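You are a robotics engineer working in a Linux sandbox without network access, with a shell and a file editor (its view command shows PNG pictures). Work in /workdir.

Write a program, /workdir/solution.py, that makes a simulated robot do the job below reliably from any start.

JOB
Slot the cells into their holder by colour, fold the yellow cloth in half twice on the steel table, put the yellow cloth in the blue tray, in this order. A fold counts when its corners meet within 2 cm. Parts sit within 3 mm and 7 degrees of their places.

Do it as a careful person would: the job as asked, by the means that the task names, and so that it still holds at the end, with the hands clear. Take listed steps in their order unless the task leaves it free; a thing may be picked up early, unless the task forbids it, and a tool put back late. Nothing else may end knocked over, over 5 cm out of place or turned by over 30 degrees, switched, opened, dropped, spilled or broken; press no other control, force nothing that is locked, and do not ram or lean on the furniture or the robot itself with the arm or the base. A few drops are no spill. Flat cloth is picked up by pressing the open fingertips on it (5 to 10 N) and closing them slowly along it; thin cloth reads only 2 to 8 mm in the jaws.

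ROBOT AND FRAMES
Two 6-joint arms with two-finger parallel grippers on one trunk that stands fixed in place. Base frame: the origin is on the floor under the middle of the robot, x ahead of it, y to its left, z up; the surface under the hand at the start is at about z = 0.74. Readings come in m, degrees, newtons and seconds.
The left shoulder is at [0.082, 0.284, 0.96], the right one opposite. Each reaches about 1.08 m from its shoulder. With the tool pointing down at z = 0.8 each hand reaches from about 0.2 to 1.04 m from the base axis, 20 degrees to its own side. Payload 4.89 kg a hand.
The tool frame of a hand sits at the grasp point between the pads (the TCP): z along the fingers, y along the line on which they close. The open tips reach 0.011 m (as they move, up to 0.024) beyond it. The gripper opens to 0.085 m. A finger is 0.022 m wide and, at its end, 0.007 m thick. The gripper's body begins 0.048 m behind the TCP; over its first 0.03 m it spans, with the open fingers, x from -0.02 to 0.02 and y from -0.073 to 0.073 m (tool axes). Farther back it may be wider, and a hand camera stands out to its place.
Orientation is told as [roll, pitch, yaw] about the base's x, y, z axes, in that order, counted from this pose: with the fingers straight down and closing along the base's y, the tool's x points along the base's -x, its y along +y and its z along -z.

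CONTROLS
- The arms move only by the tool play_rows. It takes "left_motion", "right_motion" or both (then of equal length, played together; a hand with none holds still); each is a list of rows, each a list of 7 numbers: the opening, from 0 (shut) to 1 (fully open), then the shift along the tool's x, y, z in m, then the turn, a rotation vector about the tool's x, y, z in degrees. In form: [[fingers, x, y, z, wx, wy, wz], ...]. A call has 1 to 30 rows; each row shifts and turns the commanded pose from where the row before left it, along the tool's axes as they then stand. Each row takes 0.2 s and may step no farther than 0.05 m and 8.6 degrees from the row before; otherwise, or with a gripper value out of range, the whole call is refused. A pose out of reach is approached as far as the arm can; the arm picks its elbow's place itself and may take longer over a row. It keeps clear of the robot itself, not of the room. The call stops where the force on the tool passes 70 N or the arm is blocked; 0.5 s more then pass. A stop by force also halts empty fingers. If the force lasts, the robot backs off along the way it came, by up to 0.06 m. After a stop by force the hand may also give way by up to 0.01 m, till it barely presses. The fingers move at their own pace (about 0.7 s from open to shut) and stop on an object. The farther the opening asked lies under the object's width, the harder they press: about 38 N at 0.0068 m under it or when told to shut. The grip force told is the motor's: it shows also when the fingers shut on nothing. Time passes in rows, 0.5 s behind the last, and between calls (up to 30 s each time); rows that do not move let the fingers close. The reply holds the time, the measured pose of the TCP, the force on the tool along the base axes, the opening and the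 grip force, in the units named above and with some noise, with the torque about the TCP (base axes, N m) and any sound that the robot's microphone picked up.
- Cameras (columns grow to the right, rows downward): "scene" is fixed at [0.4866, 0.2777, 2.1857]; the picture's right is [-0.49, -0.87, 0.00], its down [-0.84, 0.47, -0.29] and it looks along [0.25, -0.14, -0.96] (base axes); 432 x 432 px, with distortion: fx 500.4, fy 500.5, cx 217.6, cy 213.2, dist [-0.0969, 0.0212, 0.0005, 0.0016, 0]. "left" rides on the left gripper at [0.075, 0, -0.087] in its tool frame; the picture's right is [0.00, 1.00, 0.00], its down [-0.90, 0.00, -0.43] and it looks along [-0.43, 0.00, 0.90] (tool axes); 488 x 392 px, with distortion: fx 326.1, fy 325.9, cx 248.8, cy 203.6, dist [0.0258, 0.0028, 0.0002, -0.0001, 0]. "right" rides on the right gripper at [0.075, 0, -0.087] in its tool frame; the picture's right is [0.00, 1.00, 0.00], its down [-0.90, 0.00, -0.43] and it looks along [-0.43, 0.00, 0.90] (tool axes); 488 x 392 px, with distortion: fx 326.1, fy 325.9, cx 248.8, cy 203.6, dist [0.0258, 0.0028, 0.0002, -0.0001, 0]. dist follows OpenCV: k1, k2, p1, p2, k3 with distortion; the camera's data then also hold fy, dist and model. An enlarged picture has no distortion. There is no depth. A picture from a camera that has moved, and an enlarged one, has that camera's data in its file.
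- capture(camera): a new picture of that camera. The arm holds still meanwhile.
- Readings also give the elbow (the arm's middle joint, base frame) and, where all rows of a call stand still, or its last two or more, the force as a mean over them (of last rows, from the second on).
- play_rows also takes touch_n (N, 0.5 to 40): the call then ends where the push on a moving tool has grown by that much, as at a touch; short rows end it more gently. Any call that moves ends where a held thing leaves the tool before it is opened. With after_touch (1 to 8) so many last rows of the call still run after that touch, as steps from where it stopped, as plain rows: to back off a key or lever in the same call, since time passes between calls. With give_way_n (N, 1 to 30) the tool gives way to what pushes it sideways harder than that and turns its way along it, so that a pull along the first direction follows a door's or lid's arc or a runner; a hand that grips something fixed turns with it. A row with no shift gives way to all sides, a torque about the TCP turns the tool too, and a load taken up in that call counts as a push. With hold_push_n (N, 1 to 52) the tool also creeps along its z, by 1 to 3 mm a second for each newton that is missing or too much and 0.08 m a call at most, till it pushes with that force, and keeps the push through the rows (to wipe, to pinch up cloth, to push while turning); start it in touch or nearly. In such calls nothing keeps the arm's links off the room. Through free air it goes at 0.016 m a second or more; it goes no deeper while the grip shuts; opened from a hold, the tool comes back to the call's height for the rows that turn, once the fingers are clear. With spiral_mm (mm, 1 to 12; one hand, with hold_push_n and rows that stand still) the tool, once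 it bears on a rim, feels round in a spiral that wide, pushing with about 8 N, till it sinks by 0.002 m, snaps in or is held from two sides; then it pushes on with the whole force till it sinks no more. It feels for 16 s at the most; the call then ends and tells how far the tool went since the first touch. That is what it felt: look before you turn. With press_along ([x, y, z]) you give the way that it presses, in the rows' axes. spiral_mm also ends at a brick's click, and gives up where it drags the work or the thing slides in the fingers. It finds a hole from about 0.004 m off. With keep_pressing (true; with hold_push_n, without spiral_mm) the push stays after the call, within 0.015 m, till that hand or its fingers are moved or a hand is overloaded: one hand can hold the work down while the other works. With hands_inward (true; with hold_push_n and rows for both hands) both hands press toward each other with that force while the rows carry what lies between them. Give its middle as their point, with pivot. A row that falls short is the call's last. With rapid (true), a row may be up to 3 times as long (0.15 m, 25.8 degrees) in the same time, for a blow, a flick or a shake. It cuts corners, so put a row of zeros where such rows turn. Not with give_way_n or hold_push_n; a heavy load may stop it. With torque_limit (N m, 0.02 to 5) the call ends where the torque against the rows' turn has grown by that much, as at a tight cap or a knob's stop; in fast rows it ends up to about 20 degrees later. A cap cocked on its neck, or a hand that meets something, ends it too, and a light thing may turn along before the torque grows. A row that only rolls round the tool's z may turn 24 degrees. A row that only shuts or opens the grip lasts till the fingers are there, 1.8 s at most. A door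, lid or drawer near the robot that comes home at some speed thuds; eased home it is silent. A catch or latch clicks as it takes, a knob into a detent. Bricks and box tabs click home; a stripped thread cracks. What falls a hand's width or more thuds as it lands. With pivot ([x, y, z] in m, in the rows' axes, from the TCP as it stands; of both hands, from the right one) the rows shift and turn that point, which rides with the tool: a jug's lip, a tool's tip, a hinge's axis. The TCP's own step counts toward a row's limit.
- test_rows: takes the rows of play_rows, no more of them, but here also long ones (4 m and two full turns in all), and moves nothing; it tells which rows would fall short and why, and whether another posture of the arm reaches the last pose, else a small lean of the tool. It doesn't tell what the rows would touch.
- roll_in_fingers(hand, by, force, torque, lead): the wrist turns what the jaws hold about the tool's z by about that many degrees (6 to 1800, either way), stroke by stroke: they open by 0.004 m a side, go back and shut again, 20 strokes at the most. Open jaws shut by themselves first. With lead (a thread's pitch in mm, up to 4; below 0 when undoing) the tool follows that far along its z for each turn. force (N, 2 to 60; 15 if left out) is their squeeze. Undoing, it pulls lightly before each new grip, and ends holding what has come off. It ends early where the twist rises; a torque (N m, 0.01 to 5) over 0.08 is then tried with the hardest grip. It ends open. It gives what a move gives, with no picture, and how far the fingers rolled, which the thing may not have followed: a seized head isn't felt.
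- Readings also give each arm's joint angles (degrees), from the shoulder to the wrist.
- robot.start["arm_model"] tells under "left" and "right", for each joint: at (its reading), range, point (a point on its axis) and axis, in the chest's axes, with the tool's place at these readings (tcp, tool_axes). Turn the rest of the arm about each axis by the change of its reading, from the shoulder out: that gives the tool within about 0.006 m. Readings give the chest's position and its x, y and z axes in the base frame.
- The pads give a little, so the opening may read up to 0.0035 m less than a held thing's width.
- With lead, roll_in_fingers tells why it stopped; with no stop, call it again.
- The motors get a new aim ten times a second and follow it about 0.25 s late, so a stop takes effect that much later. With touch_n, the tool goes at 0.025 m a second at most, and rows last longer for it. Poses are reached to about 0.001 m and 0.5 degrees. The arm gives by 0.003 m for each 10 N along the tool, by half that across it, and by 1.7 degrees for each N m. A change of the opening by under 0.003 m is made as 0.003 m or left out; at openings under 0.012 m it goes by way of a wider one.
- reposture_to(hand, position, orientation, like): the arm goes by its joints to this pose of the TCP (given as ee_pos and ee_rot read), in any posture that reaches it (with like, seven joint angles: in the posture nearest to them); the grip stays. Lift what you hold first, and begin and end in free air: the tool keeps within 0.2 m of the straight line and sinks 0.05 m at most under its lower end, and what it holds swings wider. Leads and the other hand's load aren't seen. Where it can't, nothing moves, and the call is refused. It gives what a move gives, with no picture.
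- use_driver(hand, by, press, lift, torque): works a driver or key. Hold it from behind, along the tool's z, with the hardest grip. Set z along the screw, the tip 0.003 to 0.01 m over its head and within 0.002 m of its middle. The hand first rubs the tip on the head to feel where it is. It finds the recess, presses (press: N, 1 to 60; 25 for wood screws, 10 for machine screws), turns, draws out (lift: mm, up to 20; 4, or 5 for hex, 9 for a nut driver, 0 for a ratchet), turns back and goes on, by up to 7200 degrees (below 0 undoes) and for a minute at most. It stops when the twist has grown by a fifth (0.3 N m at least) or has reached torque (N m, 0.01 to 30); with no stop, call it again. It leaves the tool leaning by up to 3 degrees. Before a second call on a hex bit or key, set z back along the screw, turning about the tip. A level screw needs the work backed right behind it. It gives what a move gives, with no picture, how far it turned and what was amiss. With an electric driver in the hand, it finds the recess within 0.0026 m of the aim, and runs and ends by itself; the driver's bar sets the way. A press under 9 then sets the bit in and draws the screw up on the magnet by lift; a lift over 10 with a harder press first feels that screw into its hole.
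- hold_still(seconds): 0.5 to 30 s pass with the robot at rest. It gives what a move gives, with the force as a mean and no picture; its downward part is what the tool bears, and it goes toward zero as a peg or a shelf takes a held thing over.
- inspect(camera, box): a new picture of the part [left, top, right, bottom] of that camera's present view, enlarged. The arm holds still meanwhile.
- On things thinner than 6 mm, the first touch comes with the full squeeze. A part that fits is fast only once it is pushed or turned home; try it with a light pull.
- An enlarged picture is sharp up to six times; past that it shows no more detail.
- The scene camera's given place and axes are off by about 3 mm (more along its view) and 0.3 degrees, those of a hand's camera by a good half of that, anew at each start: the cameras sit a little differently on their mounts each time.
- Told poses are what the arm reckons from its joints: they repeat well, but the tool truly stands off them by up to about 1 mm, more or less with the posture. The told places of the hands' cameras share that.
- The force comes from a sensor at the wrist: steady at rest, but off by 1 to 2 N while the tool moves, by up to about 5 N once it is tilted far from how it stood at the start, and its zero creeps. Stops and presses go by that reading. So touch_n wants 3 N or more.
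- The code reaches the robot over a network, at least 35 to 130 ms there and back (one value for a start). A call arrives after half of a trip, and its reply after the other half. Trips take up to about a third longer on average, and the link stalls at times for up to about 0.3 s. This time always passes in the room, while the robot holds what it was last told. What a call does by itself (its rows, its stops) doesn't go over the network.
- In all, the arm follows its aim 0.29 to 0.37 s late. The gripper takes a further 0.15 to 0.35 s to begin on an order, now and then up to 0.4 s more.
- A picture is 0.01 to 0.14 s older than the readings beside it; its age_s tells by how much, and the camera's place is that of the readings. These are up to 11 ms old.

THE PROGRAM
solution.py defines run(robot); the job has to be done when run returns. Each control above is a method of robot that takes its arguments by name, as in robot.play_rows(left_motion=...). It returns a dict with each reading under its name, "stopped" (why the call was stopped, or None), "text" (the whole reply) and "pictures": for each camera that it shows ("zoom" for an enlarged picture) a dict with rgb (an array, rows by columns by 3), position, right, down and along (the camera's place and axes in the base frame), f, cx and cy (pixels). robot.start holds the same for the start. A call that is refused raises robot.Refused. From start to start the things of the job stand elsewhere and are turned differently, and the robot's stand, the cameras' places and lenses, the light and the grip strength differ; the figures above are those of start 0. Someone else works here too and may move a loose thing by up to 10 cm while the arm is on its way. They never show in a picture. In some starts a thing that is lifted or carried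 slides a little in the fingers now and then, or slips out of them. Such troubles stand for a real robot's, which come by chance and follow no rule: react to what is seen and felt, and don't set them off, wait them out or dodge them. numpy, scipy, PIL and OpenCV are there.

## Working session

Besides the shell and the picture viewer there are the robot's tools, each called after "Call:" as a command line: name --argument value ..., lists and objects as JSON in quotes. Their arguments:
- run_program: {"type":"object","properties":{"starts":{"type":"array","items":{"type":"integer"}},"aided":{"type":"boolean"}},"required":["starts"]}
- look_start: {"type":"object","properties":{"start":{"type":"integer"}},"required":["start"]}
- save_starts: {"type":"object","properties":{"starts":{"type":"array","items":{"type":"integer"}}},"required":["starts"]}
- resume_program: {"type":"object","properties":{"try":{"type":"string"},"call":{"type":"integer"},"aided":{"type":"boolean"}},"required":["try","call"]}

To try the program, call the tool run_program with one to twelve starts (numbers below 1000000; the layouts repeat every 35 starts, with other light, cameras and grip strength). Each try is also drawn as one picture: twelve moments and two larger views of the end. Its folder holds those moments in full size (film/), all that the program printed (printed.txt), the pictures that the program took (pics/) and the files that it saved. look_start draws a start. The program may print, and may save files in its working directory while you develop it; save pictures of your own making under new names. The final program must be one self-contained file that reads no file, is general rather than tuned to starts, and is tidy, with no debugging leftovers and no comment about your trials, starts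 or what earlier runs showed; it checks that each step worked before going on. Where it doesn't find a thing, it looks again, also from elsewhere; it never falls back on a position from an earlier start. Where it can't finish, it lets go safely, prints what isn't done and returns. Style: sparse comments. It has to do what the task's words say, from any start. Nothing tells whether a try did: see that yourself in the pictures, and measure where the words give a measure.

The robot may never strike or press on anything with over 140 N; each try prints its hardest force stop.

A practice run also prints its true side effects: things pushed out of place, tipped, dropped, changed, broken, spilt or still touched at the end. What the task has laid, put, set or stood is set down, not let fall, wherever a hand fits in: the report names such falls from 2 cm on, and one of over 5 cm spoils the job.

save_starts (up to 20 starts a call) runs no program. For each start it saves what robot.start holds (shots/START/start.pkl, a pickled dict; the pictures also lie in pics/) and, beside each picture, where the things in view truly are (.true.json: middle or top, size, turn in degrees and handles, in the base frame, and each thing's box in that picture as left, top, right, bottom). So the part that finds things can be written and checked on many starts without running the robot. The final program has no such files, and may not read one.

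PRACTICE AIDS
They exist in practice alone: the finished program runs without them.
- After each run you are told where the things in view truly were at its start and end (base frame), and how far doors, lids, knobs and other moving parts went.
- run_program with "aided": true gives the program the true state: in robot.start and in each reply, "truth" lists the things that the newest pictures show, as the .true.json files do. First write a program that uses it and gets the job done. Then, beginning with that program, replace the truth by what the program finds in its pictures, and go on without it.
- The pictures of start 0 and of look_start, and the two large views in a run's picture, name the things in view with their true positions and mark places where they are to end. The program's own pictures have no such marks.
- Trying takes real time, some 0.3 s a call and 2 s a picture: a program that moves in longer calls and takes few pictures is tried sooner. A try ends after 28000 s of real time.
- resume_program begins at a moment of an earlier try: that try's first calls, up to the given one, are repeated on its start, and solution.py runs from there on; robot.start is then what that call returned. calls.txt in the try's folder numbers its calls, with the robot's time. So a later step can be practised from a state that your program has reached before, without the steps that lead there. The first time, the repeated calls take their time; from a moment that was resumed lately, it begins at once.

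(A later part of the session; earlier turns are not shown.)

Call:
run_program --starts '[2121,2117,2112,2132,2130,2110,2113,2119,2124,2127,2104,2134]'

```text
start 2121: the program ran to its end; ended at 836 s after 428 calls; force stops 0; side effects: none; picture: runs/057_start2121/film.png
truly, at the start (base frame, m): red reference cell middle [0.79, 0.455, 0.764], turned 120.0 degrees; orange reference cell middle [0.734, 0.154, 0.764], turned 1.0 degrees; green reference cell middle [0.673, 0.329, 0.764], turned 85.0 degrees; blue reference cell middle [0.709, 0.055, 0.764], turned -72.0 degrees; purple reference cell middle [0.785, 0.216, 0.764], turned -52.0 degrees; pink reference cell middle [0.804, 0.114, 0.764], turned -103.0 degrees; white reference cell middle [0.771, 0.405, 0.764], turned -126.0 degrees; black reference cell middle [0.732, 0.109, 0.764], turned 71.0 degrees; yellow cloth middle [0.804, -0.074, 0.759], its own corners [[0.824, -0.05, 0.742], [0.814, -0.153, 0.741], [0.784, -0.179, 0.741], [0.706, 0.027, 0.768]], 29% lying open; steel table top [0.974, -0.06, 0.74], turned -90.0 degrees; cel tray top [0.79, -0.4, 0.744], turned -90.0 degrees; blue tray middle [0.79, -0.4, 0.751], turned -90.0 degrees; wooden cell holder middle [0.86, 0.25, 0.753], turned -90.0 degrees
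truly, at the end (base frame, m): red reference cell middle [0.884, 0.331, 0.772], turned -90.0 degrees; orange reference cell middle [0.884, 0.29, 0.772], turned -90.0 degrees; yellow reference cell middle [0.885, 0.25, 0.772], turned -90.0 degrees; green reference cell middle [0.883, 0.21, 0.772], turned -90.0 degrees; purple reference cell middle [0.842, 0.331, 0.772], turned -90.0 degrees; pink reference cell middle [0.842, 0.291, 0.772], turned -90.0 degrees; yellow cloth middle [0.787, -0.401, 0.748], its own corners [[0.715, -0.325, 0.748], [0.715, -0.327, 0.746], [0.703, -0.336, 0.745], [0.714, -0.327, 0.749]], 28% lying open; steel table top [0.974, -0.06, 0.74], turned -90.0 degrees; cel tray top [0.79, -0.4, 0.744], turned -90.0 degrees; blue tray middle [0.79, -0.4, 0.751], turned -90.0 degrees
Trying the cloth again: it has moved
Done.

start 2117: the program ran to its end; ended at 487 s after 276 calls; force stops 0; side effects: none; picture: runs/057_start2117/film.png
truly, at the start (base frame, m): red reference cell middle [0.651, 0.322, 0.764], turned 171.0 degrees; orange reference cell middle [0.625, 0.159, 0.764], turned -13.0 degrees; yellow reference cell middle [0.8, 0.025, 0.764], turned 123.0 degrees; green reference cell middle [0.687, 0.35, 0.764], turned -26.0 degrees; blue reference cell middle [0.664, 0.241, 0.764], turned 169.0 degrees; purple reference cell middle [0.706, 0.177, 0.764], turned -169.0 degrees; pink reference cell middle [0.784, 0.207, 0.764], turned -10.0 degrees; white reference cell middle [0.738, 0.37, 0.764], turned 118.0 degrees; grey reference cell middle [0.668, 0.036, 0.764], turned -175.0 degrees; black reference cell middle [0.763, 0.171, 0.764], turned -129.0 degrees; yellow cloth middle [0.799, -0.125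, 0.758], its own corners [[0.819, -0.08, 0.741], [0.855, -0.182, 0.741], [0.779, -0.24, 0.741], [0.694, -0.022, 0.741]], 31% lying open; steel table top [0.974, -0.06, 0.74], turned -90.0 degrees; cel tray top [0.79, -0.4, 0.744], turned -90.0 degrees; wooden cell holder middle [0.86, 0.25, 0.753], turned -90.0 degrees; blue tray middle [0.79, -0.4, 0.751], turned -90.0 degrees
truly, at the end (base frame, m): red reference cell middle [0.885, 0.33, 0.772], turned -90.0 degrees; orange reference cell middle [0.884, 0.29, 0.772], turned -91.0 degrees; yellow reference cell middle [0.884, 0.25, 0.772], turned -91.0 degrees; green reference cell middle [0.884, 0.21, 0.772], turned -90.0 degrees; blue reference cell middle [0.884, 0.17, 0.772], turned -90.0 degrees; purple reference cell middle [0.842, 0.33, 0.772], turned -90.0 degrees; pink reference cell middle [0.843, 0.289, 0.772], turned -90.0 degrees; white reference cell middle [0.842, 0.251, 0.772], turned -90.0 degrees; grey reference cell middle [0.842, 0.21, 0.772], turned -91.0 degrees; black reference cell middle [0.842, 0.17, 0.772], turned -90.0 degrees; yellow cloth middle [0.787, -0.404, 0.748], its own corners [[0.712, -0.328, 0.753], [0.711, -0.333, 0.745], [0.712, -0.327, 0.746], [0.716, -0.326, 0.75]], 26% lying open; steel table top [0.974, -0.06, 0.74], turned -90.0 degrees; cel tray top [0.79, -0.4, 0.744], turned -90.0 degrees; blue tray middle [0.79, -0.4, 0.751], turned -90.0 degrees
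Done.

start 2112: the program ran to its end; ended at 525 s after 287 calls; force stops 0; side effects: none; picture: runs/057_start2112/film.png
truly, at the start (base frame, m): red reference cell middle [0.848, 0.458, 0.764], turned 156.0 degrees; orange reference cell middle [0.654, 0.31, 0.764], turned 15.0 degrees; yellow reference cell middle [0.773, 0.029, 0.764], turned -69.0 degrees; green reference cell middle [0.609, 0.336, 0.764], turned -179.0 degrees; blue reference cell middle [0.702, 0.152, 0.764], turned 9.0 degrees; purple reference cell middle [0.717, 0.259, 0.764], turned -8.0 degrees; pink reference cell middle [0.742, 0.174, 0.764], turned -180.0 degrees; white reference cell middle [0.783, 0.315, 0.764], turned 4.0 degrees; grey reference cell middle [0.724, 0.063, 0.764], turned 0.0 degrees; black reference cell middle [0.648, 0.179, 0.764], turned 94.0 degrees; yellow cloth middle [0.755, -0.093, 0.758], its own corners [[0.784, -0.052, 0.741], [0.815, -0.165, 0.741], [0.724, -0.21, 0.741], [0.669, 0.032, 0.741]], 34% lying open; steel table top [0.974, -0.06, 0.74], turned -90.0 degrees; cel tray top [0.79, -0.4, 0.744], turned -90.0 degrees; blue tray middle [0.79, -0.4, 0.751], turned -90.0 degrees; wooden cell holder middle [0.86, 0.25, 0.753], turned -90.0 degrees
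truly, at the end (base frame, m): red reference cell middle [0.881, 0.329, 0.772], turned -90.0 degrees; orange reference cell middle [0.881, 0.29, 0.772], turned -91.0 degrees; yellow reference cell middle [0.881, 0.25, 0.772], turned -90.0 degrees; green reference cell middle [0.881, 0.21, 0.772], turned -90.0 degrees; blue reference cell middle [0.881, 0.169, 0.772], turned -90.0 degrees; purple reference cell middle [0.839, 0.33, 0.772], turned -90.0 degrees; pink reference cell middle [0.839, 0.29, 0.772], turned -91.0 degrees; white reference cell middle [0.839, 0.25, 0.772], turned -90.0 degrees; grey reference cell middle [0.839, 0.21, 0.772], turned -90.0 degrees; black reference cell middle [0.839, 0.169, 0.772], turned -90.0 degrees; yellow cloth middle [0.782, -0.402, 0.748], its own corners [[0.704, -0.327, 0.752], [0.709, -0.328, 0.745], [0.71, -0.323, 0.746], [0.713, -0.322, 0.75]], 26% lying open; steel table top [0.974, -0.06, 0.74], turned -90.0 degrees; cel tray top [0.79, -0.4, 0.744], turned -90.0 degrees; blue tray middle [0.79, -0.4, 0.751], turned -90.0 degrees
Done.

start 2132: the program ran to its end; ended at 576 s after 316 calls; force stops 0; side effects: none; picture: runs/057_start2132/film.png
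truly, at the start (base frame, m): red reference cell middle [0.804, 0.536, 0.764], turned 121.0 degrees; orange reference cell middle [0.706, 0.35, 0.764], turned -28.0 degrees; yellow reference cell middle [0.856, 0.104, 0.764], turned 25.0 degrees; green reference cell middle [0.687, 0.484, 0.764], turned 6.0 degrees; blue reference cell middle [0.667, 0.218, 0.764], turned -28.0 degrees; purple reference cell middle [0.753, 0.355, 0.764], turned 124.0 degrees; pink reference cell middle [0.717, 0.29, 0.764], turned -99.0 degrees; white reference cell middle [0.607, 0.39, 0.764], turned -152.0 degrees; grey reference cell middle [0.712, 0.21, 0.764], turned 33.0 degrees; black reference cell middle [0.789, 0.232, 0.764], turned -111.0 degrees; yellow cloth middle [0.773, -0.055, 0.757], its own corners [[0.776, -0.015, 0.741], [0.847, -0.104, 0.741], [0.772, -0.161, 0.741], [0.64, 0.026, 0.741]], 33% lying open; steel table top [0.974, -0.01, 0.74], turned -90.0 degrees; cel tray top [0.79, -0.35, 0.744], turned -90.0 degrees; wooden cell holder middle [0.86, 0.3, 0.753], turned -90.0 degrees
truly, at the end (base frame, m): red reference cell middle [0.875, 0.379, 0.772], turned -91.0 degrees; orange reference cell middle [0.875, 0.339, 0.772], turned -92.0 degrees; yellow reference cell middle [0.874, 0.299, 0.772], turned -91.0 degrees; green reference cell middle [0.874, 0.26, 0.772], turned -91.0 degrees; blue reference cell middle [0.873, 0.22, 0.772], turned -91.0 degrees; purple reference cell middle [0.833, 0.38, 0.772], turned -91.0 degrees; pink reference cell middle [0.833, 0.34, 0.772], turned -91.0 degrees; white reference cell middle [0.832, 0.3, 0.772], turned -91.0 degrees; grey reference cell middle [0.832, 0.26, 0.772], turned -91.0 degrees; black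 reference cell middle [0.831, 0.221, 0.772], turned -90.0 degrees; yellow cloth middle [0.785, -0.355, 0.748], its own corners [[0.707, -0.28, 0.754], [0.711, -0.283, 0.745], [0.712, -0.279, 0.752], [0.712, -0.279, 0.754]], 26% lying open; steel table top [0.974, -0.01, 0.74], turned -90.0 degrees; cel tray top [0.79, -0.35, 0.744], turned -90.0 degrees; blue tray middle [0.79, -0.35, 0.751], turned -90.0 degrees
Trying a cell again: it is not where it was
Done.

start 2130: the program ran to its end; ended at 577 s after 309 calls; force stops 0; side effects: none; picture: runs/057_start2130/film.png
truly, at the start (base frame, m): red reference cell middle [0.795, 0.471, 0.764], turned -98.0 degrees; orange reference cell middle [0.72, 0.402, 0.764], turned -87.0 degrees; yellow reference cell middle [0.715, 0.219, 0.764], turned 64.0 degrees; green reference cell middle [0.782, 0.41, 0.764], turned -73.0 degrees; blue reference cell middle [0.672, 0.116, 0.764], turned 22.0 degrees; purple reference cell middle [0.643, 0.262, 0.764], turned 134.0 degrees; pink reference cell middle [0.682, 0.189, 0.764], turned -79.0 degrees; white reference cell middle [0.639, 0.427, 0.764], turned 79.0 degrees; grey reference cell middle [0.701, 0.273, 0.764], turned 78.0 degrees; black reference cell middle [0.78, 0.294, 0.764], turned 90.0 degrees; yellow cloth middle [0.734, 0.006, 0.756], its own corners [[0.748, 0.035, 0.741], [0.796, -0.049, 0.741], [0.747, -0.101, 0.741], [0.6, 0.092, 0.741]], 32% lying open; steel table top [0.974, -0.01, 0.74], turned -90.0 degrees; cel tray top [0.79, -0.35, 0.744], turned -90.0 degrees; wooden cell holder middle [0.86, 0.3, 0.753], turned -90.0 degrees
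truly, at the end (base frame, m): red reference cell middle [0.879, 0.382, 0.772], turned -90.0 degrees; orange reference cell middle [0.879, 0.342, 0.772], turned -91.0 degrees; yellow reference cell middle [0.879, 0.302, 0.772], turned -91.0 degrees; green reference cell middle [0.878, 0.262, 0.772], turned -91.0 degrees; blue reference cell middle [0.878, 0.222, 0.772], turned -90.0 degrees; purple reference cell middle [0.837, 0.383, 0.772], turned -91.0 degrees; pink reference cell middle [0.837, 0.343, 0.772], turned -91.0 degrees; white reference cell middle [0.836, 0.302, 0.772], turned -90.0 degrees; grey reference cell middle [0.837, 0.262, 0.772], turned -91.0 degrees; black reference cell middle [0.836, 0.223, 0.772], turned -90.0 degrees; yellow cloth middle [0.786, -0.35, 0.748], its own corners [[0.706, -0.275, 0.751], [0.715, -0.277, 0.745], [0.712, -0.276, 0.747], [0.71, -0.274, 0.751]], 27% lying open; steel table top [0.974, -0.01, 0.74], turned -90.0 degrees; cel tray top [0.79, -0.35, 0.744], turned -90.0 degrees; blue tray middle [0.79, -0.35, 0.751], turned -90.0 degrees
Done.

start 2110: the program ran to its end; ended at 508 s after 282 calls; force stops 0; side effects: none; picture: runs/057_start2110/film.png
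truly, at the start (base frame, m): red reference cell middle [0.781, 0.501, 0.764], turned -115.0 degrees; orange reference cell middle [0.58, 0.284, 0.764], turned -73.0 degrees; yellow reference cell middle [0.702, 0.186, 0.764], turned -40.0 degrees; green reference cell middle [0.788, 0.275, 0.764], turned -25.0 degrees; blue reference cell middle [0.648, 0.164, 0.764], turned 125.0 degrees; purple reference cell middle [0.662, 0.291, 0.764], turned -73.0 degrees; pink reference cell middle [0.759, 0.238, 0.764], turned -24.0 degrees; white reference cell middle [0.716, 0.413, 0.764], turned 113.0 degrees; grey reference cell middle [0.758, 0.103, 0.764], turned 2.0 degrees; black reference cell middle [0.749, 0.309, 0.764], turned 5.0 degrees; yellow cloth middle [0.735, -0.05, 0.757], its own corners [[0.746, -0.005, 0.741], [0.775, -0.127, 0.741], [0.707, -0.163, 0.741], [0.613, 0.051, 0.741]], 33% lying open; steel table top [0.974, -0.01, 0.74], turned -90.0 degrees; cel tray top [0.79, -0.35, 0.744], turned -90.0 degrees; blue tray middle [0.79, -0.35, 0.751], turned -90.0 degrees
truly, at the end (base frame, m): red reference cell middle [0.884, 0.381, 0.772], turned -90.0 degrees; orange reference cell middle [0.884, 0.341, 0.772], turned -90.0 degrees; yellow reference cell middle [0.884, 0.3, 0.772], turned -90.0 degrees; green reference cell middle [0.884, 0.261, 0.772], turned -90.0 degrees; blue reference cell middle [0.884, 0.221, 0.772], turned -90.0 degrees; purple reference cell middle [0.842, 0.38, 0.772], turned -90.0 degrees; pink reference cell middle [0.842, 0.341, 0.772], turned -90.0 degrees; white reference cell middle [0.842, 0.3, 0.772], turned -90.0 degrees; grey reference cell middle [0.842, 0.261, 0.772], turned -90.0 degrees; black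 reference cell middle [0.842, 0.221, 0.772], turned -90.0 degrees; yellow cloth middle [0.785, -0.357, 0.748], its own corners [[0.713, -0.278, 0.754], [0.71, -0.285, 0.745], [0.713, -0.277, 0.751], [0.718, -0.279, 0.751]], 26% lying open; steel table top [0.974, -0.01, 0.74], turned -90.0 degrees; cel tray top [0.79, -0.35, 0.744], turned -90.0 degrees; blue tray middle [0.79, -0.35, 0.751], turned -90.0 degrees
Done.

start 2113: the program ran to its end; ended at 519 s after 280 calls; force stops 0; side effects: none; picture: runs/057_start2113/film.png
truly, at the start (base frame, m): red reference cell middle [0.806, 0.37, 0.764], turned -40.0 degrees; orange reference cell middle [0.722, 0.324, 0.764], turned -39.0 degrees; yellow reference cell middle [0.763, 0.058, 0.764], turned -178.0 degrees; green reference cell middle [0.855, 0.397, 0.764], turned -177.0 degrees; blue reference cell middle [0.676, 0.183, 0.764], turned -37.0 degrees; purple reference cell middle [0.933, 0.399, 0.764], turned -105.0 degrees; pink reference cell middle [0.798, 0.145, 0.764], turned 93.0 degrees; white reference cell middle [0.744, 0.436, 0.764], turned 50.0 degrees; grey reference cell middle [0.648, 0.139, 0.764], turned -76.0 degrees; black reference cell middle [0.815, 0.224, 0.764], turned -132.0 degrees; yellow cloth middle [0.817, -0.101, 0.756], its own corners [[0.844, -0.061, 0.741], [0.857, -0.171, 0.741], [0.799, -0.223, 0.741], [0.697, -0.004, 0.742]], 34% lying open; steel table top [1.024, -0.06, 0.74], turned -90.0 degrees; cel tray top [0.84, -0.4, 0.744], turned -90.0 degrees; wooden cell holder middle [0.91, 0.25, 0.753], turned -90.0 degrees
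truly, at the end (base frame, m): red reference cell middle [0.935, 0.329, 0.772], turned -90.0 degrees; orange reference cell middle [0.935, 0.289, 0.772], turned -91.0 degrees; yellow reference cell middle [0.935, 0.249, 0.772], turned -91.0 degrees; green reference cell middle [0.934, 0.21, 0.772], turned -90.0 degrees; blue reference cell middle [0.935, 0.169, 0.772], turned -90.0 degrees; purple reference cell middle [0.893, 0.33, 0.772], turned -90.0 degrees; pink reference cell middle [0.893, 0.29, 0.772], turned -90.0 degrees; white reference cell middle [0.893, 0.249, 0.772], turned -90.0 degrees; grey reference cell middle [0.892, 0.209, 0.772], turned -90.0 degrees; black reference cell middle [0.892, 0.17, 0.772], turned -90.0 degrees; yellow cloth middle [0.838, -0.401, 0.748], its own corners [[0.76, -0.325, 0.751], [0.764, -0.328, 0.745], [0.765, -0.325, 0.747], [0.766, -0.323, 0.75]], 27% lying open; steel table top [1.024, -0.06, 0.74], turned -90.0 degrees; cel tray top [0.84, -0.4, 0.744], turned -90.0 degrees
Done.

start 2119: the program ran to its end; ended at 537 s after 303 calls; force stops 0; side effects: none; picture: runs/057_start2119/film.png
truly, at the start (base frame, m): red reference cell middle [0.812, 0.363, 0.764], turned -156.0 degrees; orange reference cell middle [0.839, 0.21, 0.764], turned 10.0 degrees; yellow reference cell middle [0.775, 0.148, 0.764], turned -51.0 degrees; green reference cell middle [0.845, 0.51, 0.764], turned -9.0 degrees; blue reference cell middle [0.757, 0.196, 0.764], turned -138.0 degrees; purple reference cell middle [0.858, 0.31, 0.764], turned -67.0 degrees; pink reference cell middle [0.897, 0.217, 0.764], turned 96.0 degrees; white reference cell middle [0.859, 0.426, 0.764], turned 129.0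 degrees; grey reference cell middle [0.717, 0.173, 0.764], turned 7.0 degrees; black reference cell middle [0.877, 0.392, 0.764], turned 28.0 degrees; yellow cloth middle [0.867, -0.021, 0.758], its own corners [[0.86, 0.028, 0.741], [0.952, -0.048, 0.741], [0.918, -0.104, 0.741], [0.71, 0.005, 0.741]], 31% lying open; steel table top [1.074, 0.04, 0.74], turned -90.0 degrees; cel tray top [0.89, -0.3, 0.744], turned -90.0 degrees; blue tray middle [0.89, -0.3, 0.751], turned -90.0 degrees
truly, at the end (base frame, m): red reference cell middle [0.982, 0.43, 0.772], turned -90.0 degrees; orange reference cell middle [0.983, 0.39, 0.772], turned -90.0 degrees; yellow reference cell middle [0.983, 0.349, 0.772], turned -90.0 degrees; green reference cell middle [0.983, 0.309, 0.772], turned -90.0 degrees; blue reference cell middle [0.983, 0.269, 0.772], turned -90.0 degrees; purple reference cell middle [0.941, 0.43, 0.772], turned -90.0 degrees; pink reference cell middle [0.941, 0.389, 0.772], turned -90.0 degrees; white reference cell middle [0.941, 0.349, 0.772], turned -90.0 degrees; grey reference cell middle [0.941, 0.309, 0.772], turned -90.0 degrees; black reference cell middle [0.942, 0.269, 0.772], turned -90.0 degrees; yellow cloth middle [0.885, -0.304, 0.748], its own corners [[0.806, -0.23, 0.751], [0.812, -0.229, 0.745], [0.814, -0.227, 0.746], [0.815, -0.225, 0.749]], 25% lying open; steel table top [1.074, 0.04, 0.74], turned -90.0 degrees; cel tray top [0.89, -0.3, 0.744], turned -90.0 degrees
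Done.

start 2124: the program ran to its end; ended at 544 s after 287 calls; force stops 0; side effects: none; picture: runs/057_start2124/film.png
truly, at the start (base frame, m): red reference cell middle [0.869, 0.369, 0.764], turned -110.0 degrees; orange reference cell middle [0.696, 0.125, 0.764], turned -84.0 degrees; yellow reference cell middle [0.812, 0.086, 0.764], turned 141.0 degrees; green reference cell middle [0.92, 0.379, 0.764], turned -137.0 degrees; blue reference cell middle [0.745, 0.169, 0.764], turned 21.0 degrees; purple reference cell middle [0.862, 0.289, 0.764], turned -175.0 degrees; pink reference cell middle [0.951, 0.065, 0.764], turned -169.0 degrees; white reference cell middle [0.8, 0.191, 0.764], turned -42.0 degrees; grey reference cell middle [0.772, 0.13, 0.764], turned 94.0 degrees; black reference cell middle [0.835, 0.208, 0.764], turned 70.0 degrees; yellow cloth middle [0.896, -0.071, 0.758], its own corners [[0.897, -0.023, 0.741], [0.981, -0.103, 0.741], [0.933, -0.157, 0.741], [0.747, -0.018, 0.741]], 31% lying open; steel table top [1.074, -0.06, 0.74], turned -90.0 degrees; cel tray top [0.89, -0.4, 0.744], turned -90.0 degrees
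truly, at the end (base frame, m): red reference cell middle [0.989, 0.328, 0.772], turned -90.0 degrees; orange reference cell middle [0.989, 0.288, 0.772], turned -90.0 degrees; yellow reference cell middle [0.989, 0.248, 0.772], turned -90.0 degrees; green reference cell middle [0.989, 0.208, 0.772], turned -90.0 degrees; blue reference cell middle [0.989, 0.167, 0.772], turned -90.0 degrees; purple reference cell middle [0.947, 0.328, 0.772], turned -90.0 degrees; pink reference cell middle [0.946, 0.287, 0.772], turned -90.0 degrees; white reference cell middle [0.946, 0.247, 0.772], turned -90.0 degrees; grey reference cell middle [0.946, 0.208, 0.772], turned -90.0 degrees; black reference cell middle [0.946, 0.167, 0.772], turned -90.0 degrees; yellow cloth middle [0.882, -0.404, 0.748], its own corners [[0.806, -0.328, 0.753], [0.808, -0.331, 0.745], [0.81, -0.33, 0.746], [0.81, -0.327, 0.748]], 24% lying open; steel table top [1.074, -0.06, 0.74], turned -90.0 degrees; cel tray top [0.89, -0.4, 0.744], turned -90.0 degrees
Done.

start 2127: the program ran to its end; ended at 524 s after 294 calls; force stops 0; side effects: none; picture: runs/057_start2127/film.png
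truly, at the start (base frame, m): red reference cell middle [0.803, 0.466, 0.764], turned -6.0 degrees; orange reference cell middle [0.635, 0.215, 0.764], turned 157.0 degrees; yellow reference cell middle [0.875, 0.069, 0.764], turned -135.0 degrees; green reference cell middle [0.675, 0.408, 0.764], turned -18.0 degrees; blue reference cell middle [0.73, 0.323, 0.764], turned 97.0 degrees; purple reference cell middle [0.827, 0.435, 0.764], turned -19.0 degrees; pink reference cell middle [0.738, 0.162, 0.764], turned 90.0 degrees; white reference cell middle [0.69, 0.228, 0.764], turned 136.0 degrees; grey reference cell middle [0.798, 0.152, 0.764], turned -167.0 degrees; black reference cell middle [0.784, 0.276, 0.764], turned -39.0 degrees; yellow cloth middle [0.846, -0.023, 0.758], its own corners [[0.863, 0.017, 0.741], [0.904, -0.081, 0.741], [0.849, -0.131, 0.741], [0.736, 0.071, 0.742]], 30% lying open; steel table top [0.974, -0.01, 0.74], turned -90.0 degrees; cel tray top [0.79, -0.35, 0.744], turned -90.0 degrees; wooden cell holder middle [0.86, 0.3, 0.753], turned -90.0 degrees; blue tray middle [0.79, -0.35, 0.751], turned -90.0 degrees
truly, at the end (base frame, m): red reference cell middle [0.886, 0.38, 0.772], turned -90.0 degrees; orange reference cell middle [0.885, 0.339, 0.772], turned -90.0 degrees; yellow reference cell middle [0.885, 0.301, 0.772], turned -90.0 degrees; green reference cell middle [0.885, 0.26, 0.772], turned -90.0 degrees; blue reference cell middle [0.885, 0.22, 0.772], turned -90.0 degrees; purple reference cell middle [0.844, 0.38, 0.772], turned -90.0 degrees; pink reference cell middle [0.844, 0.34, 0.772], turned -90.0 degrees; white reference cell middle [0.844, 0.299, 0.772], turned -89.0 degrees; grey reference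 cell middle [0.844, 0.26, 0.772], turned -90.0 degrees; black reference cell middle [0.844, 0.219, 0.772], turned -90.0 degrees; yellow cloth middle [0.791, -0.348, 0.748], its own corners [[0.716, -0.27, 0.755], [0.719, -0.274, 0.745], [0.719, -0.27, 0.746], [0.717, -0.269, 0.749]], 25% lying open; steel table top [0.974, -0.01, 0.74], turned -90.0 degrees; cel tray top [0.79, -0.35, 0.744], turned -90.0 degrees; blue tray middle [0.79, -0.35, 0.751], turned -90.0 degrees
Done.

start 2104: the program ran to its end; ended at 616 s after 318 calls; force stops 0; side effects: none; picture: runs/057_start2104/film.png
truly, at the start (base frame, m): red reference cell middle [0.908, 0.331, 0.764], turned 118.0 degrees; orange reference cell middle [0.79, 0.254, 0.764], turned 42.0 degrees; yellow reference cell middle [0.871, -0.005, 0.764], turned 100.0 degrees; green reference cell middle [0.771, 0.386, 0.764], turned 53.0 degrees; blue reference cell middle [0.774, 0.198, 0.764], turned 4.0 degrees; purple reference cell middle [0.954, 0.359, 0.764], turned 94.0 degrees; pink reference cell middle [0.865, 0.083, 0.764], turned 25.0 degrees; white reference cell middle [0.756, 0.309, 0.764], turned 133.0 degrees; grey reference cell middle [0.765, 0.064, 0.764], turned -38.0 degrees; black reference cell middle [0.844, 0.217, 0.764], turned 151.0 degrees; yellow cloth middle [0.927, -0.17, 0.757], its own corners [[0.93, -0.109, 0.741], [0.995, -0.22, 0.741], [0.928, -0.285, 0.741], [0.787, -0.09, 0.741]], 33% lying open; steel table top [1.074, -0.11, 0.74], turned -90.0 degrees; cel tray top [0.89, -0.45, 0.744], turned -90.0 degrees; wooden cell holder middle [0.96, 0.2, 0.753], turned -90.0 degrees
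truly, at the end (base frame, m): green reference cell middle [0.978, 0.16, 0.772], turned -90.0 degrees; blue reference cell middle [0.978, 0.119, 0.772], turned -90.0 degrees; grey reference cell middle [0.936, 0.159, 0.772], turned -90.0 degrees; black reference cell middle [0.936, 0.119, 0.772], turned -90.0 degrees; yellow cloth middle [0.884, -0.45, 0.748], its own corners [[0.808, -0.374, 0.749], [0.81, -0.378, 0.745], [0.809, -0.374, 0.747], [0.812, -0.372, 0.748]], 26% lying open; steel table top [1.074, -0.11, 0.74], turned -90.0 degrees; cel tray top [0.89, -0.45, 0.744], turned -90.0 degrees
Done.

start 2134: the program ran to its end; ended at 527 s after 291 calls; force stops 0; side effects: none; picture: runs/057_start2134/film.png
truly, at the start (base frame, m): red reference cell middle [0.85, 0.518, 0.764], turned 133.0 degrees; orange reference cell middle [0.84, 0.311, 0.764], turned 82.0 degrees; yellow reference cell middle [0.885, 0.26, 0.764], turned 58.0 degrees; green reference cell middle [0.857, 0.399, 0.764], turned -5.0 degrees; blue reference cell middle [0.805, 0.186, 0.764], turned -155.0 degrees; purple reference cell middle [0.9, 0.385, 0.764], turned 35.0 degrees; pink reference cell middle [0.854, 0.192, 0.764], turned -45.0 degrees; white reference cell middle [0.742, 0.267, 0.764], turned -169.0 degrees; grey reference cell middle [0.781, 0.089, 0.764], turned 100.0 degrees; black reference cell middle [0.761, 0.13, 0.764], turned 149.0 degrees; yellow cloth middle [0.85, -0.089, 0.758], its own corners [[0.875, -0.059, 0.741], [0.889, -0.166, 0.741], [0.837, -0.198, 0.741], [0.744, 0.017, 0.741]], 31% lying open; steel table top [1.074, -0.06, 0.74], turned -90.0 degrees; cel tray top [0.89, -0.4, 0.744], turned -90.0 degrees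; wooden cell holder middle [0.96, 0.25, 0.753], turned -90.0 degrees
truly, at the end (base frame, m): red reference cell middle [0.98, 0.329, 0.772], turned -91.0 degrees; orange reference cell middle [0.98, 0.289, 0.772], turned -91.0 degrees; yellow reference cell middle [0.979, 0.249, 0.772], turned -91.0 degrees; green reference cell middle [0.979, 0.209, 0.772], turned -91.0 degrees; blue reference cell middle [0.978, 0.169, 0.772], turned -91.0 degrees; purple reference cell middle [0.938, 0.329, 0.772], turned -90.0 degrees; pink reference cell middle [0.938, 0.289, 0.772], turned -91.0 degrees; white reference cell middle [0.937, 0.25, 0.772], turned -91.0 degrees; grey reference cell middle [0.937, 0.21, 0.772], turned -90.0 degrees; black reference cell middle [0.936, 0.169, 0.772], turned -90.0 degrees; yellow cloth middle [0.887, -0.401, 0.748], its own corners [[0.812, -0.324, 0.754], [0.813, -0.328, 0.745], [0.815, -0.324, 0.746], [0.816, -0.323, 0.749]], 27% lying open; steel table top [1.074, -0.06, 0.74], turned -90.0 degrees; cel tray top [0.89, -0.4, 0.744], turned -90.0 degrees
Done.
```

View /workdir/runs/057_start2121/film.png

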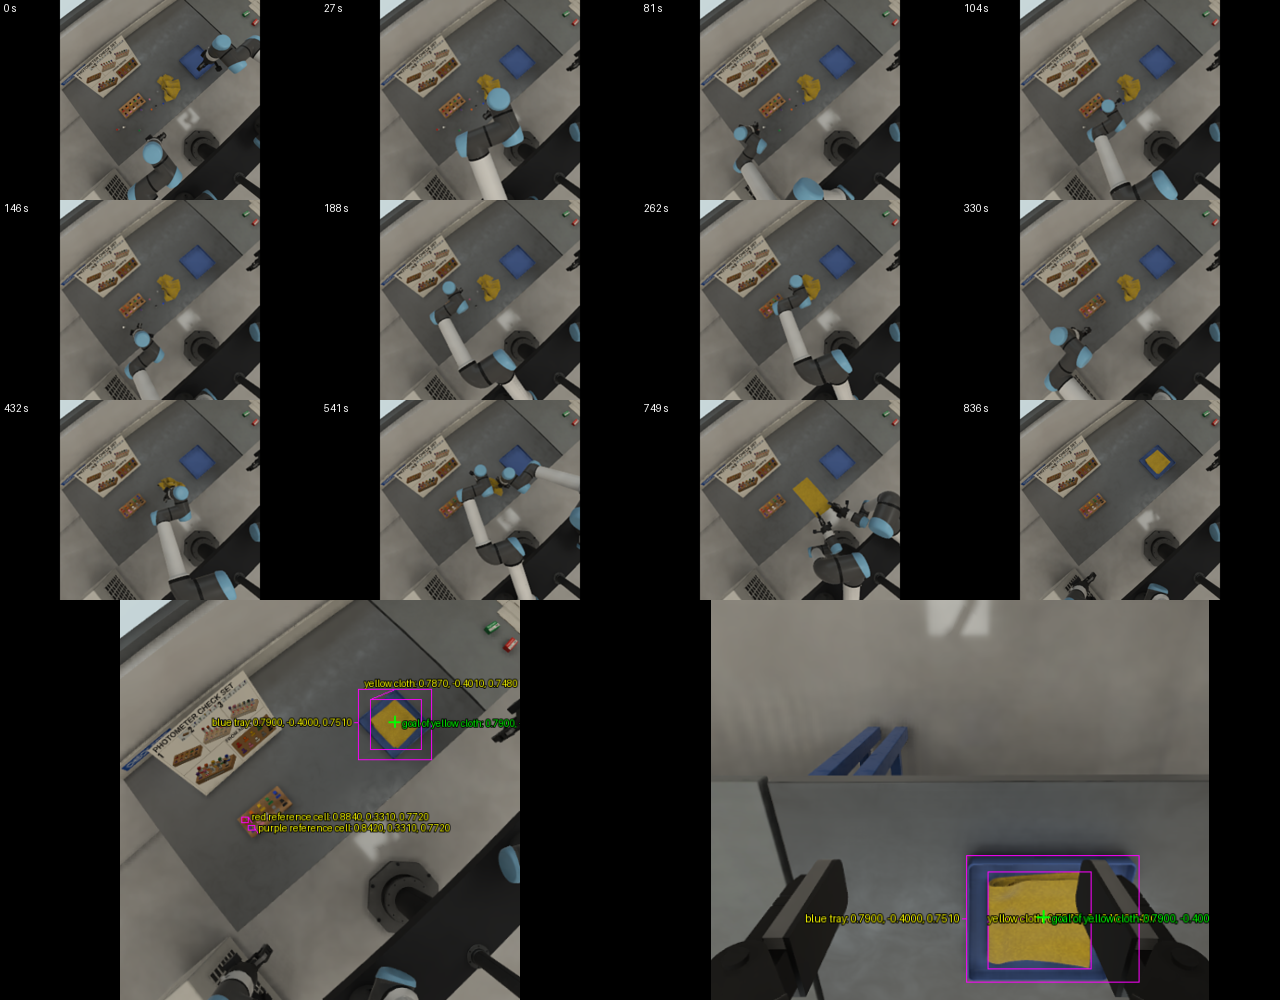

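View /workdir/runs/057_start2104/film.png

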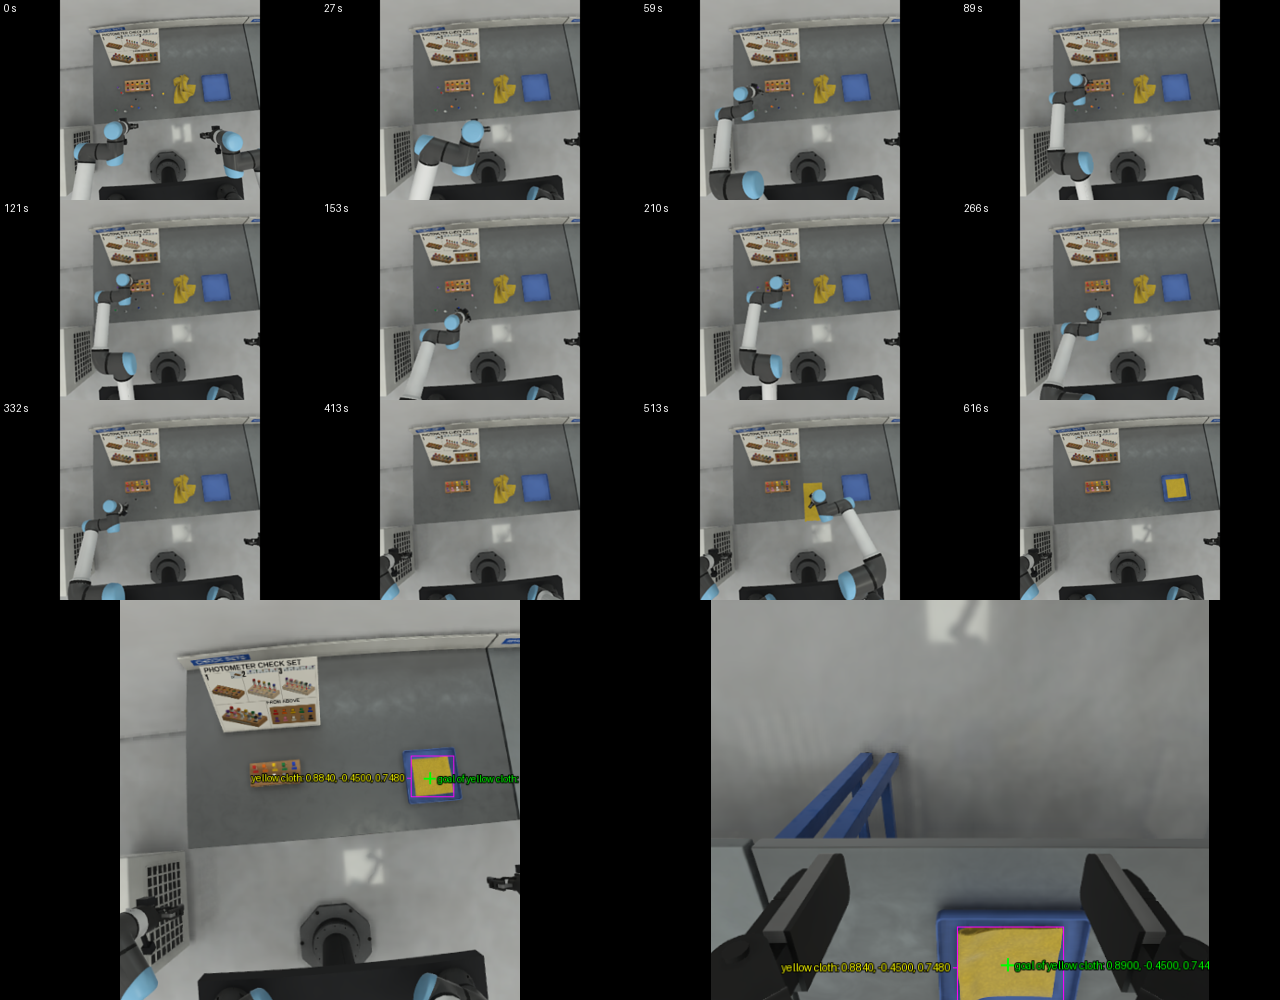

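```bash
cd /workdir && sed -n 900,1543p solution.py | head -330
```

```text
        xy, _, score = fit_level(view, SLOTS[slot] - HOLES[slot], hole, hole[2], yaw, 0.005, 0, first=21)
        tag = cap_tone(view, at(xy, hole[2]) + turn("z", yaw) @ (TAGS[slot] - HOLES[slot]), np.eye(3))
        if score < 0.65 or unlike(tag * [0, 1, 1], bench.tags[slot] * [0, 1, 1]) > 0.45:
            return None
        upright = rot @ downward(0, lean).T
        origin = position + rot @ [0, between_fingers(view, position, rot), tip_length(CELL)] + grip * upright[:, 2]
        way = upright[:, 0]
        shift = fit_label(view, origin, upright, way, 0.006)
        if shift < -0.0022:  # it has slid down between the fingers
            way = upright[:, 2]
            shift = fit_label(view, origin, upright, way, 0.011)
        bench.holder = bench.holder[0] + at(xy, hole[2]) - hole, yaw
        return (origin + shift * way - TALL * upright[:, 2] - position) @ rot

    def insert(self, slot, lean, grip):
        arms, bench = self.arms, self.bench
        foot = self.aim(slot, lean, grip)
        if foot is None:
            self.put_down((0, 30, -30))
            bench.study_holder(bench.overview())
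            raise Trouble("the holder has moved")
        hole, rot = bench.hole(slot), downward(bench.holder[1], lean)

        def depth():
            position, now = arms.pose("left")
            return hole[2] - (position + now @ foot)[2]

        arms.move({"left": (hole + 0.006 * UP - rot @ foot, rot)}, step=0.02, rest=1)
        arms.move({"left": (hole - 0.024 * UP - rot @ foot, rot)}, step=0.004, touch_n=5)
        if depth() < 0.015:
            arms.move({"left": (arms.pose("left")[0] - (0.021 - depth()) * UP, None)}, step=0.003, touch_n=10)
        if depth() < 0.012 and arms.width("left") > 0.005:
            arms.call("play_rows", left_motion=[[0.0] * 7] * 3, hold_push_n=8, spiral_mm=3,
                      press_along=(-UP @ rot).tolist())
        if depth() < 0.012 or arms.width("left") < 0.005:
            raise Trouble("it missed its hole")
        self.release("left")

    def check(self):
        """Looks whether each hole has the cap of its colour standing over it."""
        bench = self.bench
        self.missing = []
        for slots in ((0, 1, 5, 6), (2, 3, 4, 7, 8, 9)):
            tops = [bench.hole(slot) + 0.03 * UP for slot in slots]
            view = bench.view_of("left", np.mean(tops, 0), 0.2, -10)
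            table = table_tone(view, at(bench.holder[0] - [0.06, 0, 0], bench.top))
            for slot, top in zip(slots, tops):
                origin, _, score = fit_cap([view], top, bench.holder[1], 0.004, 5, first=(13, 13, 3))
                tone = cap_tone(view, origin, np.eye(3)) - table
                if score < 0.45 or not self.has_colour(tone, slot):
                    self.missing.append(slot)


# ---------------------------------------------------------------- the cloth's outline

SIZE = 0.315
PINCH = 0.045


class Outline:
    """The cloth's rim as points a millimetre apart, counter-clockwise."""

    def __init__(self, points):
        if cv2.contourArea(points, True) < 0:
            points = points[::-1]
        points = ndimage.gaussian_filter1d(points.astype(float), 1.2, 0, mode="wrap")
        points = np.vstack([points, points[:1]])
        run = np.r_[0, np.cumsum(np.linalg.norm(np.diff(points, axis=0), axis=1))]
        self.points = np.stack([np.interp(np.arange(0, run[-1], 0.001), run, axis) for axis in points.T], 1)
        self.area = cv2.contourArea(np.float32(self.points))
        self.middle, self.size, self.yaw = bounds(self.points)

    def __getitem__(self, index):
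        return self.points[np.asarray(index) % len(self.points)]

    def stretch(self, start, end):
        return self[np.arange(start, start + (end - start) % len(self.points) + 1)]

    def depth(self, xy):
        return cv2.pointPolygonTest(np.float32(self.points), (float(xy[0]), float(xy[1])), True)

    def farthest(self, direction):
        return int(np.argmax(self.points @ direction))

    def beside(self, index, sign):
        """The place and bearing of a pinch across the rim that leads to the point; at a tip it follows the next."""
        way = bearing(across(self[index + 25] - self[index - 25]))
        way += 45 * sign * (self.bend(0, 25)[index % len(self.points)] > 30)
        return self[index] + (PINCH / 2 + 0.004) * heading(way) + 0.016 * heading(way - 90 * sign), way

    def bend(self, near, far):
        """At each point, the angle between the rim's runs before and after it."""
        i = np.arange(len(self.points))
        before, after = self[i - near] - self[i - far], self[i + far] - self[i + near]
        return wrap(np.degrees(np.arctan2(*after.T[::-1]) - np.arctan2(*before.T[::-1])))

    def corners(self):
        """Sharp square tips, each with a mark from 0 to 1 for how like a corner it is."""
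        close, wide = self.bend(2, 9), self.bend(4, 34)
        sharp = self.bend(0, 8) + self.bend(0, 24)
        tips = np.flatnonzero((sharp == ndimage.maximum_filter1d(sharp, 35, mode="wrap")) & (sharp > 75))
        marks = np.exp(-((wide - 95) / 36) ** 2) * (0.35 + 0.65 * np.exp(-((close - 88) / 32) ** 2))
        return [(i, marks[i]) for i in tips]

    def straight(self, index, sign):
        """For how many points the rim runs straight on from this one."""
        rim = self[index + sign * np.arange(int(1000 * SIZE) + 10)] - self[index]
        return max(n for n in range(4, len(rim), 4) if np.abs(rim[:n] @ across(unit(rim[n]))).max() < 0.003 + 3e-5 * n)

    def hems(self, held, parts):
        """Marked stretches of the rim that could be an edge of the cloth (or parts of one), the best first.
        If it has just been spread, held is the way to the edge that was in the fingers and lies bunched."""
        spread, found = held is not None, []
        marks = {i: 0.05 + mark * (0.3 if spread and (self[self.farthest(held)] - self[i]) @ held < 0.075 else 1)
                 for i, mark in self.corners()}
        for a, b in itertools.permutations(marks, 2):
            rim = self.stretch(a, b)
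            length, chord = len(rim) / 1000, np.linalg.norm(rim[-1] - rim[0])
            if chord > 0.13 and length < 1.15 * SIZE:
                hollow = cv2.contourArea(cv2.convexHull(np.float32(rim))) - cv2.contourArea(np.float32(rim))
                fit = np.exp(-((length - 0.95 * SIZE) / 0.09) ** 2 - hollow / length / 0.008)
                tucked = spread and length < SIZE - 0.02
                found.append((marks[a] * marks[b] * fit * (0.3 if tucked else 1), a, b))
        for a, sign in itertools.product(marks, (1, -1) if spread and parts else ()):
            b = a + sign * (self.straight(a, sign) - 45)
            length = np.linalg.norm(self[b] - self[a])
            if length > 0.13 and (self[b] - self[a]) @ held > 0.4 * length:
                found.append((2 * marks[a] * length, *sorted((a, b))))
        found = [(mark * (1 + 0.5 * abs(unit(self[a] - self[b])[1])), a, b) for mark, a, b in found]
        return sorted(found, reverse=True)

    def side(self, start, end, trim=0.15):
        """The line through the rim between two points: a point on it, its direction and its worst wave."""
        rim = self.stretch(start, end)
        rim = rim[int(trim * len(rim)):int((1 - trim) * len(rim)) + 1]
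        way = np.linalg.svd(rim - rim.mean(0), full_matrices=False)[2][0]
        way = way * np.sign(way @ (rim[-1] - rim[0]))
        return rim.mean(0), way, np.abs((rim - rim.mean(0)) @ across(way)).max()

    def is_oblong(self, short, long, fill=0.88):
        """Whether it fills a rectangle of about these sizes."""
        excess = np.sort(self.size) - [short, long]
        return bool((excess > [-0.014, -0.04]).all() and (excess < 0.016).all() and self.area > fill * self.size.prod())

    def quad(self, yaw):
        """Where its fitted sides cross: near left, near right, far right and far left, as seen along the yaw."""
        tips = [self.farthest(heading(yaw + 135 + 90 * k)) for k in range(4)]
        lines = [self.side(tips[k - 1], tips[k], 0.12) for k in range(4)]
        return np.array([p + u * ((q - p) @ across(v)) / (u @ across(v))
                         for (p, u, _), (q, v, _) in zip(lines, lines[1:] + lines[:1])])

    def halfway(self):
        """If it lies flat to beyond its middle: the middles of the side edges, and the way away from the robot."""
        ends = [self.farthest(heading(self.yaw + 180 - 45 * SIDE[h])) for h in HANDS]
        length = np.linalg.norm(self[ends[0]] - self[ends[1]])
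        run = int(650 * SIZE)
        lines = self.side(*ends, 0.04), self.side(ends[0] - run, ends[0], 0.05), self.side(ends[1], ends[1] + run, 0.05)
        ahead = across(lines[0][1])
        square = all(abs(line[1] @ lines[0][1]) < 0.06 for line in lines[1:])
        straight = all(line[2] < 0.005 for line in lines)
        if abs(length - SIZE) > 0.012 or not (square and straight) or self.area < 0.72 * SIZE ** 2:
            return None, None
        starts = [self[end] + ahead * ((lines[0][0] - self[end]) @ ahead) / 2 for end in ends]
        middles = [p + way * (SIZE / 2 + (start - p) @ ahead) / (way @ ahead)
                   for (p, way, _), start in zip(lines[1:], starts)]
        return dict(zip(HANDS, middles)), ahead


# ---------------------------------------------------------------- folding the cloth

INSET = 0.02


class Cloth:
    """Hand places are given from the table's edge (x) and its top (z)."""

    def __init__(self, arms, bench):
        self.arms, self.bench = arms, bench
        self.middle = None
        self.folds = 0
        self.far_side = 0.0
        self.doubted = False
        self.spreads = 0
        self.spoilt = []

    def lane(self, half):
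        """The y nearest the robot's middle where this half width fits between the tray and the holder."""
        low, high = self.bench.tray[0][1] + 0.113 + half, self.bench.holder[0][1] - HOLDER[1] / 2 - half
        return float(np.clip(0, low, high)) if low < high else (low + high) / 2

    def fold_and_stow(self):
        self.find()
        fill = 0.94
        for _ in range(48):
            try:
                outline = self.look()
                if self.folds and not outline.is_oblong(SIZE / 2, SIZE / self.folds, fill):
                    print("The fold is not neat: beginning again.")
                    self.folds, fill = 0, max(0.88, fill - 0.015)
                if self.folds == 2:
                    if self.stow(outline):
                        return
                elif self.folds == 1:
                    self.second_fold(outline)
                elif not self.first_fold(outline):
                    self.flatten(outline)
            except Trouble as trouble:
                print("Trying the cloth again:", trouble)
                self.let_go()
        raise Trouble("the cloth is not folded and in the tray")

    def find(self):
        bench = self.bench
        for shift in ((0, -0.1, 0), (-0.1, 0, 0.08)):
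            views = bench.overview(shift)
            bench.tray = find_tray(views, bench.top) or bench.tray
            found = outlines(vote(views, ROOM, bench.top, is_cloth), ROOM, opening=0.012)
            if found:
                self.middle = bounds(found[0])[0]
                return
        raise Trouble("the cloth is not in sight")

    def seen_in(self, view, middle, reach, rise=0.002):
        grid = Grid(middle - reach, middle + reach, 0.001)
        found = outlines(vote([view], grid, self.bench.top + rise, is_cloth), grid, 0.002, 0.002)
        return Outline(found[0]) if found and cv2.contourArea(found[0]) > 0.001 else None

    def look(self, distance=0.5):
        bench = self.bench
        self.arms.move({"left": (*bench.parked("left"), OPEN)})
        for _ in range(4):
            view = bench.view_of("right", at(self.middle, bench.top), distance, -10)
            bench.register(view)
            outline = self.seen_in(view, self.middle, 0.3)
            if outline is None:
                self.find()
                continue
            aimed, self.middle = self.middle, (outline.points.min(0) + outline.points.max(0)) / 2
            if np.linalg.norm(aimed - self.middle) < 0.05:
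                return outline
        raise Trouble("the cloth is not in sight")

    def make_room(self, hand):
        if hand == "left":
            self.arms.move({"right": self.bench.parked("right")})

    def holding(self):
        return [h for h in HANDS if self.arms.opening[h] == 0 and self.arms.width(h) > 0.0006]

    def require(self, *hands):
        if not set(hands) <= set(self.holding()):
            raise Trouble("it is not in the fingers")

    def pair(self, x, y, z, half, rots, yaw=0.0, opening=None):
        """Both hands side by side, their fingertips about the given middle."""
        middle, aside = np.array([self.bench.edge + x, y, self.bench.top + z]), at(heading(yaw + 90), 0.0) * half
        more = () if opening is None else (opening,)
        return {h: by_tips(middle + SIDE[h] * aside, turn("z", yaw) @ rots[h]) + more for h in HANDS}

    def over(self, spots, z, *opening):
        return {h: by_tips(at(xy, self.bench.top + z), downward(yaw)) + opening for h, (xy, yaw) in spots.items()}

    def pinch(self, outline, spots):
        """Each spot is a place and a hand's yaw; a short lift shows whether the pinches hold."""
        arms, top = self.arms, self.bench.top
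        self.spoilt += [xy for xy, _ in spots.values()]
        arms.move(self.over(spots, 0.14, PINCH), self.over(spots, 0.075), roughly=True)
        hand, (xy, _) = next(iter(spots.items()))
        near = Grid(xy - 0.02, xy + 0.02, 0.002).xy.reshape(-1, 2)
        expected = [outline.depth(p) > 0 for p in near]
        agreed = np.mean(is_cloth(arms.look(hand).sample(at(near, top + 0.002))) == expected)
        self.doubted = agreed < 0.7 and not self.doubted
        if self.doubted:
            raise Trouble("it has moved")
        arms.move(self.over(spots, 0.002), step=0.005, touch_n=6)
        if any(arms.pose(h)[0][2] > top + 0.045 for h in spots):
            raise Trouble("something is under it")
        rows = [[f * PINCH / OPEN] + [0.0] * 6 for f in (1, *np.linspace(1, 0, 8), 0, 0)]
        arms.call("play_rows", **{h + "_motion": rows for h in spots}, hold_push_n=7)
        arms.opening.update({h: 0.0 for h in spots})
        self.require(*spots)
        try:
            arms.move({**self.over(spots, 0.008), "step": 0.003}, self.over(spots, 0.05), step=0.015, roughly=True)
            self.require(*spots)
        except Trouble:
            arms.move(self.over(spots, 0.006), step=0.015)
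            raise

    def can_press(self, hand, xy, yaw, width=PINCH):
        """Whether the fingertips reach the spot and keep off the table's edge, the holder and the tray's rim."""
        bench = self.bench
        tips = xy + np.outer(np.linspace(-1, 1, 5) * (width / 2 + 0.007), heading(yaw + 90))
        clear = all(tip[0] > bench.edge - 0.002 and not 0.09 < np.abs(tip - bench.tray[0]).max() < 0.125
                    and not bench.on_holder(at(tip, bench.top), 0.013) for tip in tips)
        return clear and self.arms.reaches(hand, *by_tips(at(xy, bench.top), downward(yaw), width), spare=0.003)

    def can_pinch(self, hand, xy, yaw):
        return self.can_press(hand, xy, yaw) and sum(np.linalg.norm(xy - old) < 0.012 for old in self.spoilt) < 2

    def corner_grips(self, outline, index, hand, facing):
        """Pinches across the hem, each with the yaw that turns the cloth to the facing."""
        xy, way = outline.beside(index, SIDE[hand] * (-1 if facing else 1))
        for final in (-90 * SIDE[hand], 90 * SIDE[hand]):
            yaw = final + wrap(way - facing)
            rolls = [self.arms.joints(hand, at(xy, self.bench.top), downward(angle))[2] for angle in (yaw, final)]
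            if self.can_pinch(hand, xy, yaw) and abs(rolls[0] - rolls[1]) < 170:
                yield xy, yaw, final

    def hem_grips(self, outline, hems):
        for (_, *ends), facing in itertools.product(hems, (0, 180)):
            choices = [self.corner_grips(outline, i, h, facing) for h, i in zip(HANDS, ends[::-1] if facing else ends)]
            for left, right in itertools.product(*choices):
                grips, gap = dict(zip(HANDS, (left, right))), left[0] - right[0]
                half, slant = min(0.11, np.linalg.norm(gap) / 2 + 0.015), wrap(bearing(gap) - 90)
                level = {h: downward(grips[h][2]) for h in HANDS}
                poses = [self.over({h: grips[h][:2] for h in HANDS}, 0.0)]
                poses += [self.pair(0.06, 0, 0, half, level, yaw) for yaw in (slant / 2, 0)]
                if abs(slant) < 95 and all(map(self.arms.apart, poses)):
                    return grips, half
        return None

    def flatten(self, outline):
        parts = outline.area < 0.6 * SIZE ** 2 or self.spreads % 3 == 2
        hems = outline.hems(heading(self.far_side) if self.spreads else None, parts)
        choice = self.hem_grips(outline, [hem for hem in hems if hem[0] > 0.4 * hems[0][0]])
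        if not choice and self.bring_near(outline, hems):
            return
        choice = choice or self.hem_grips(outline, hems)
        if choice and self.spreads < 9:
            self.spread(outline, *choice)
```

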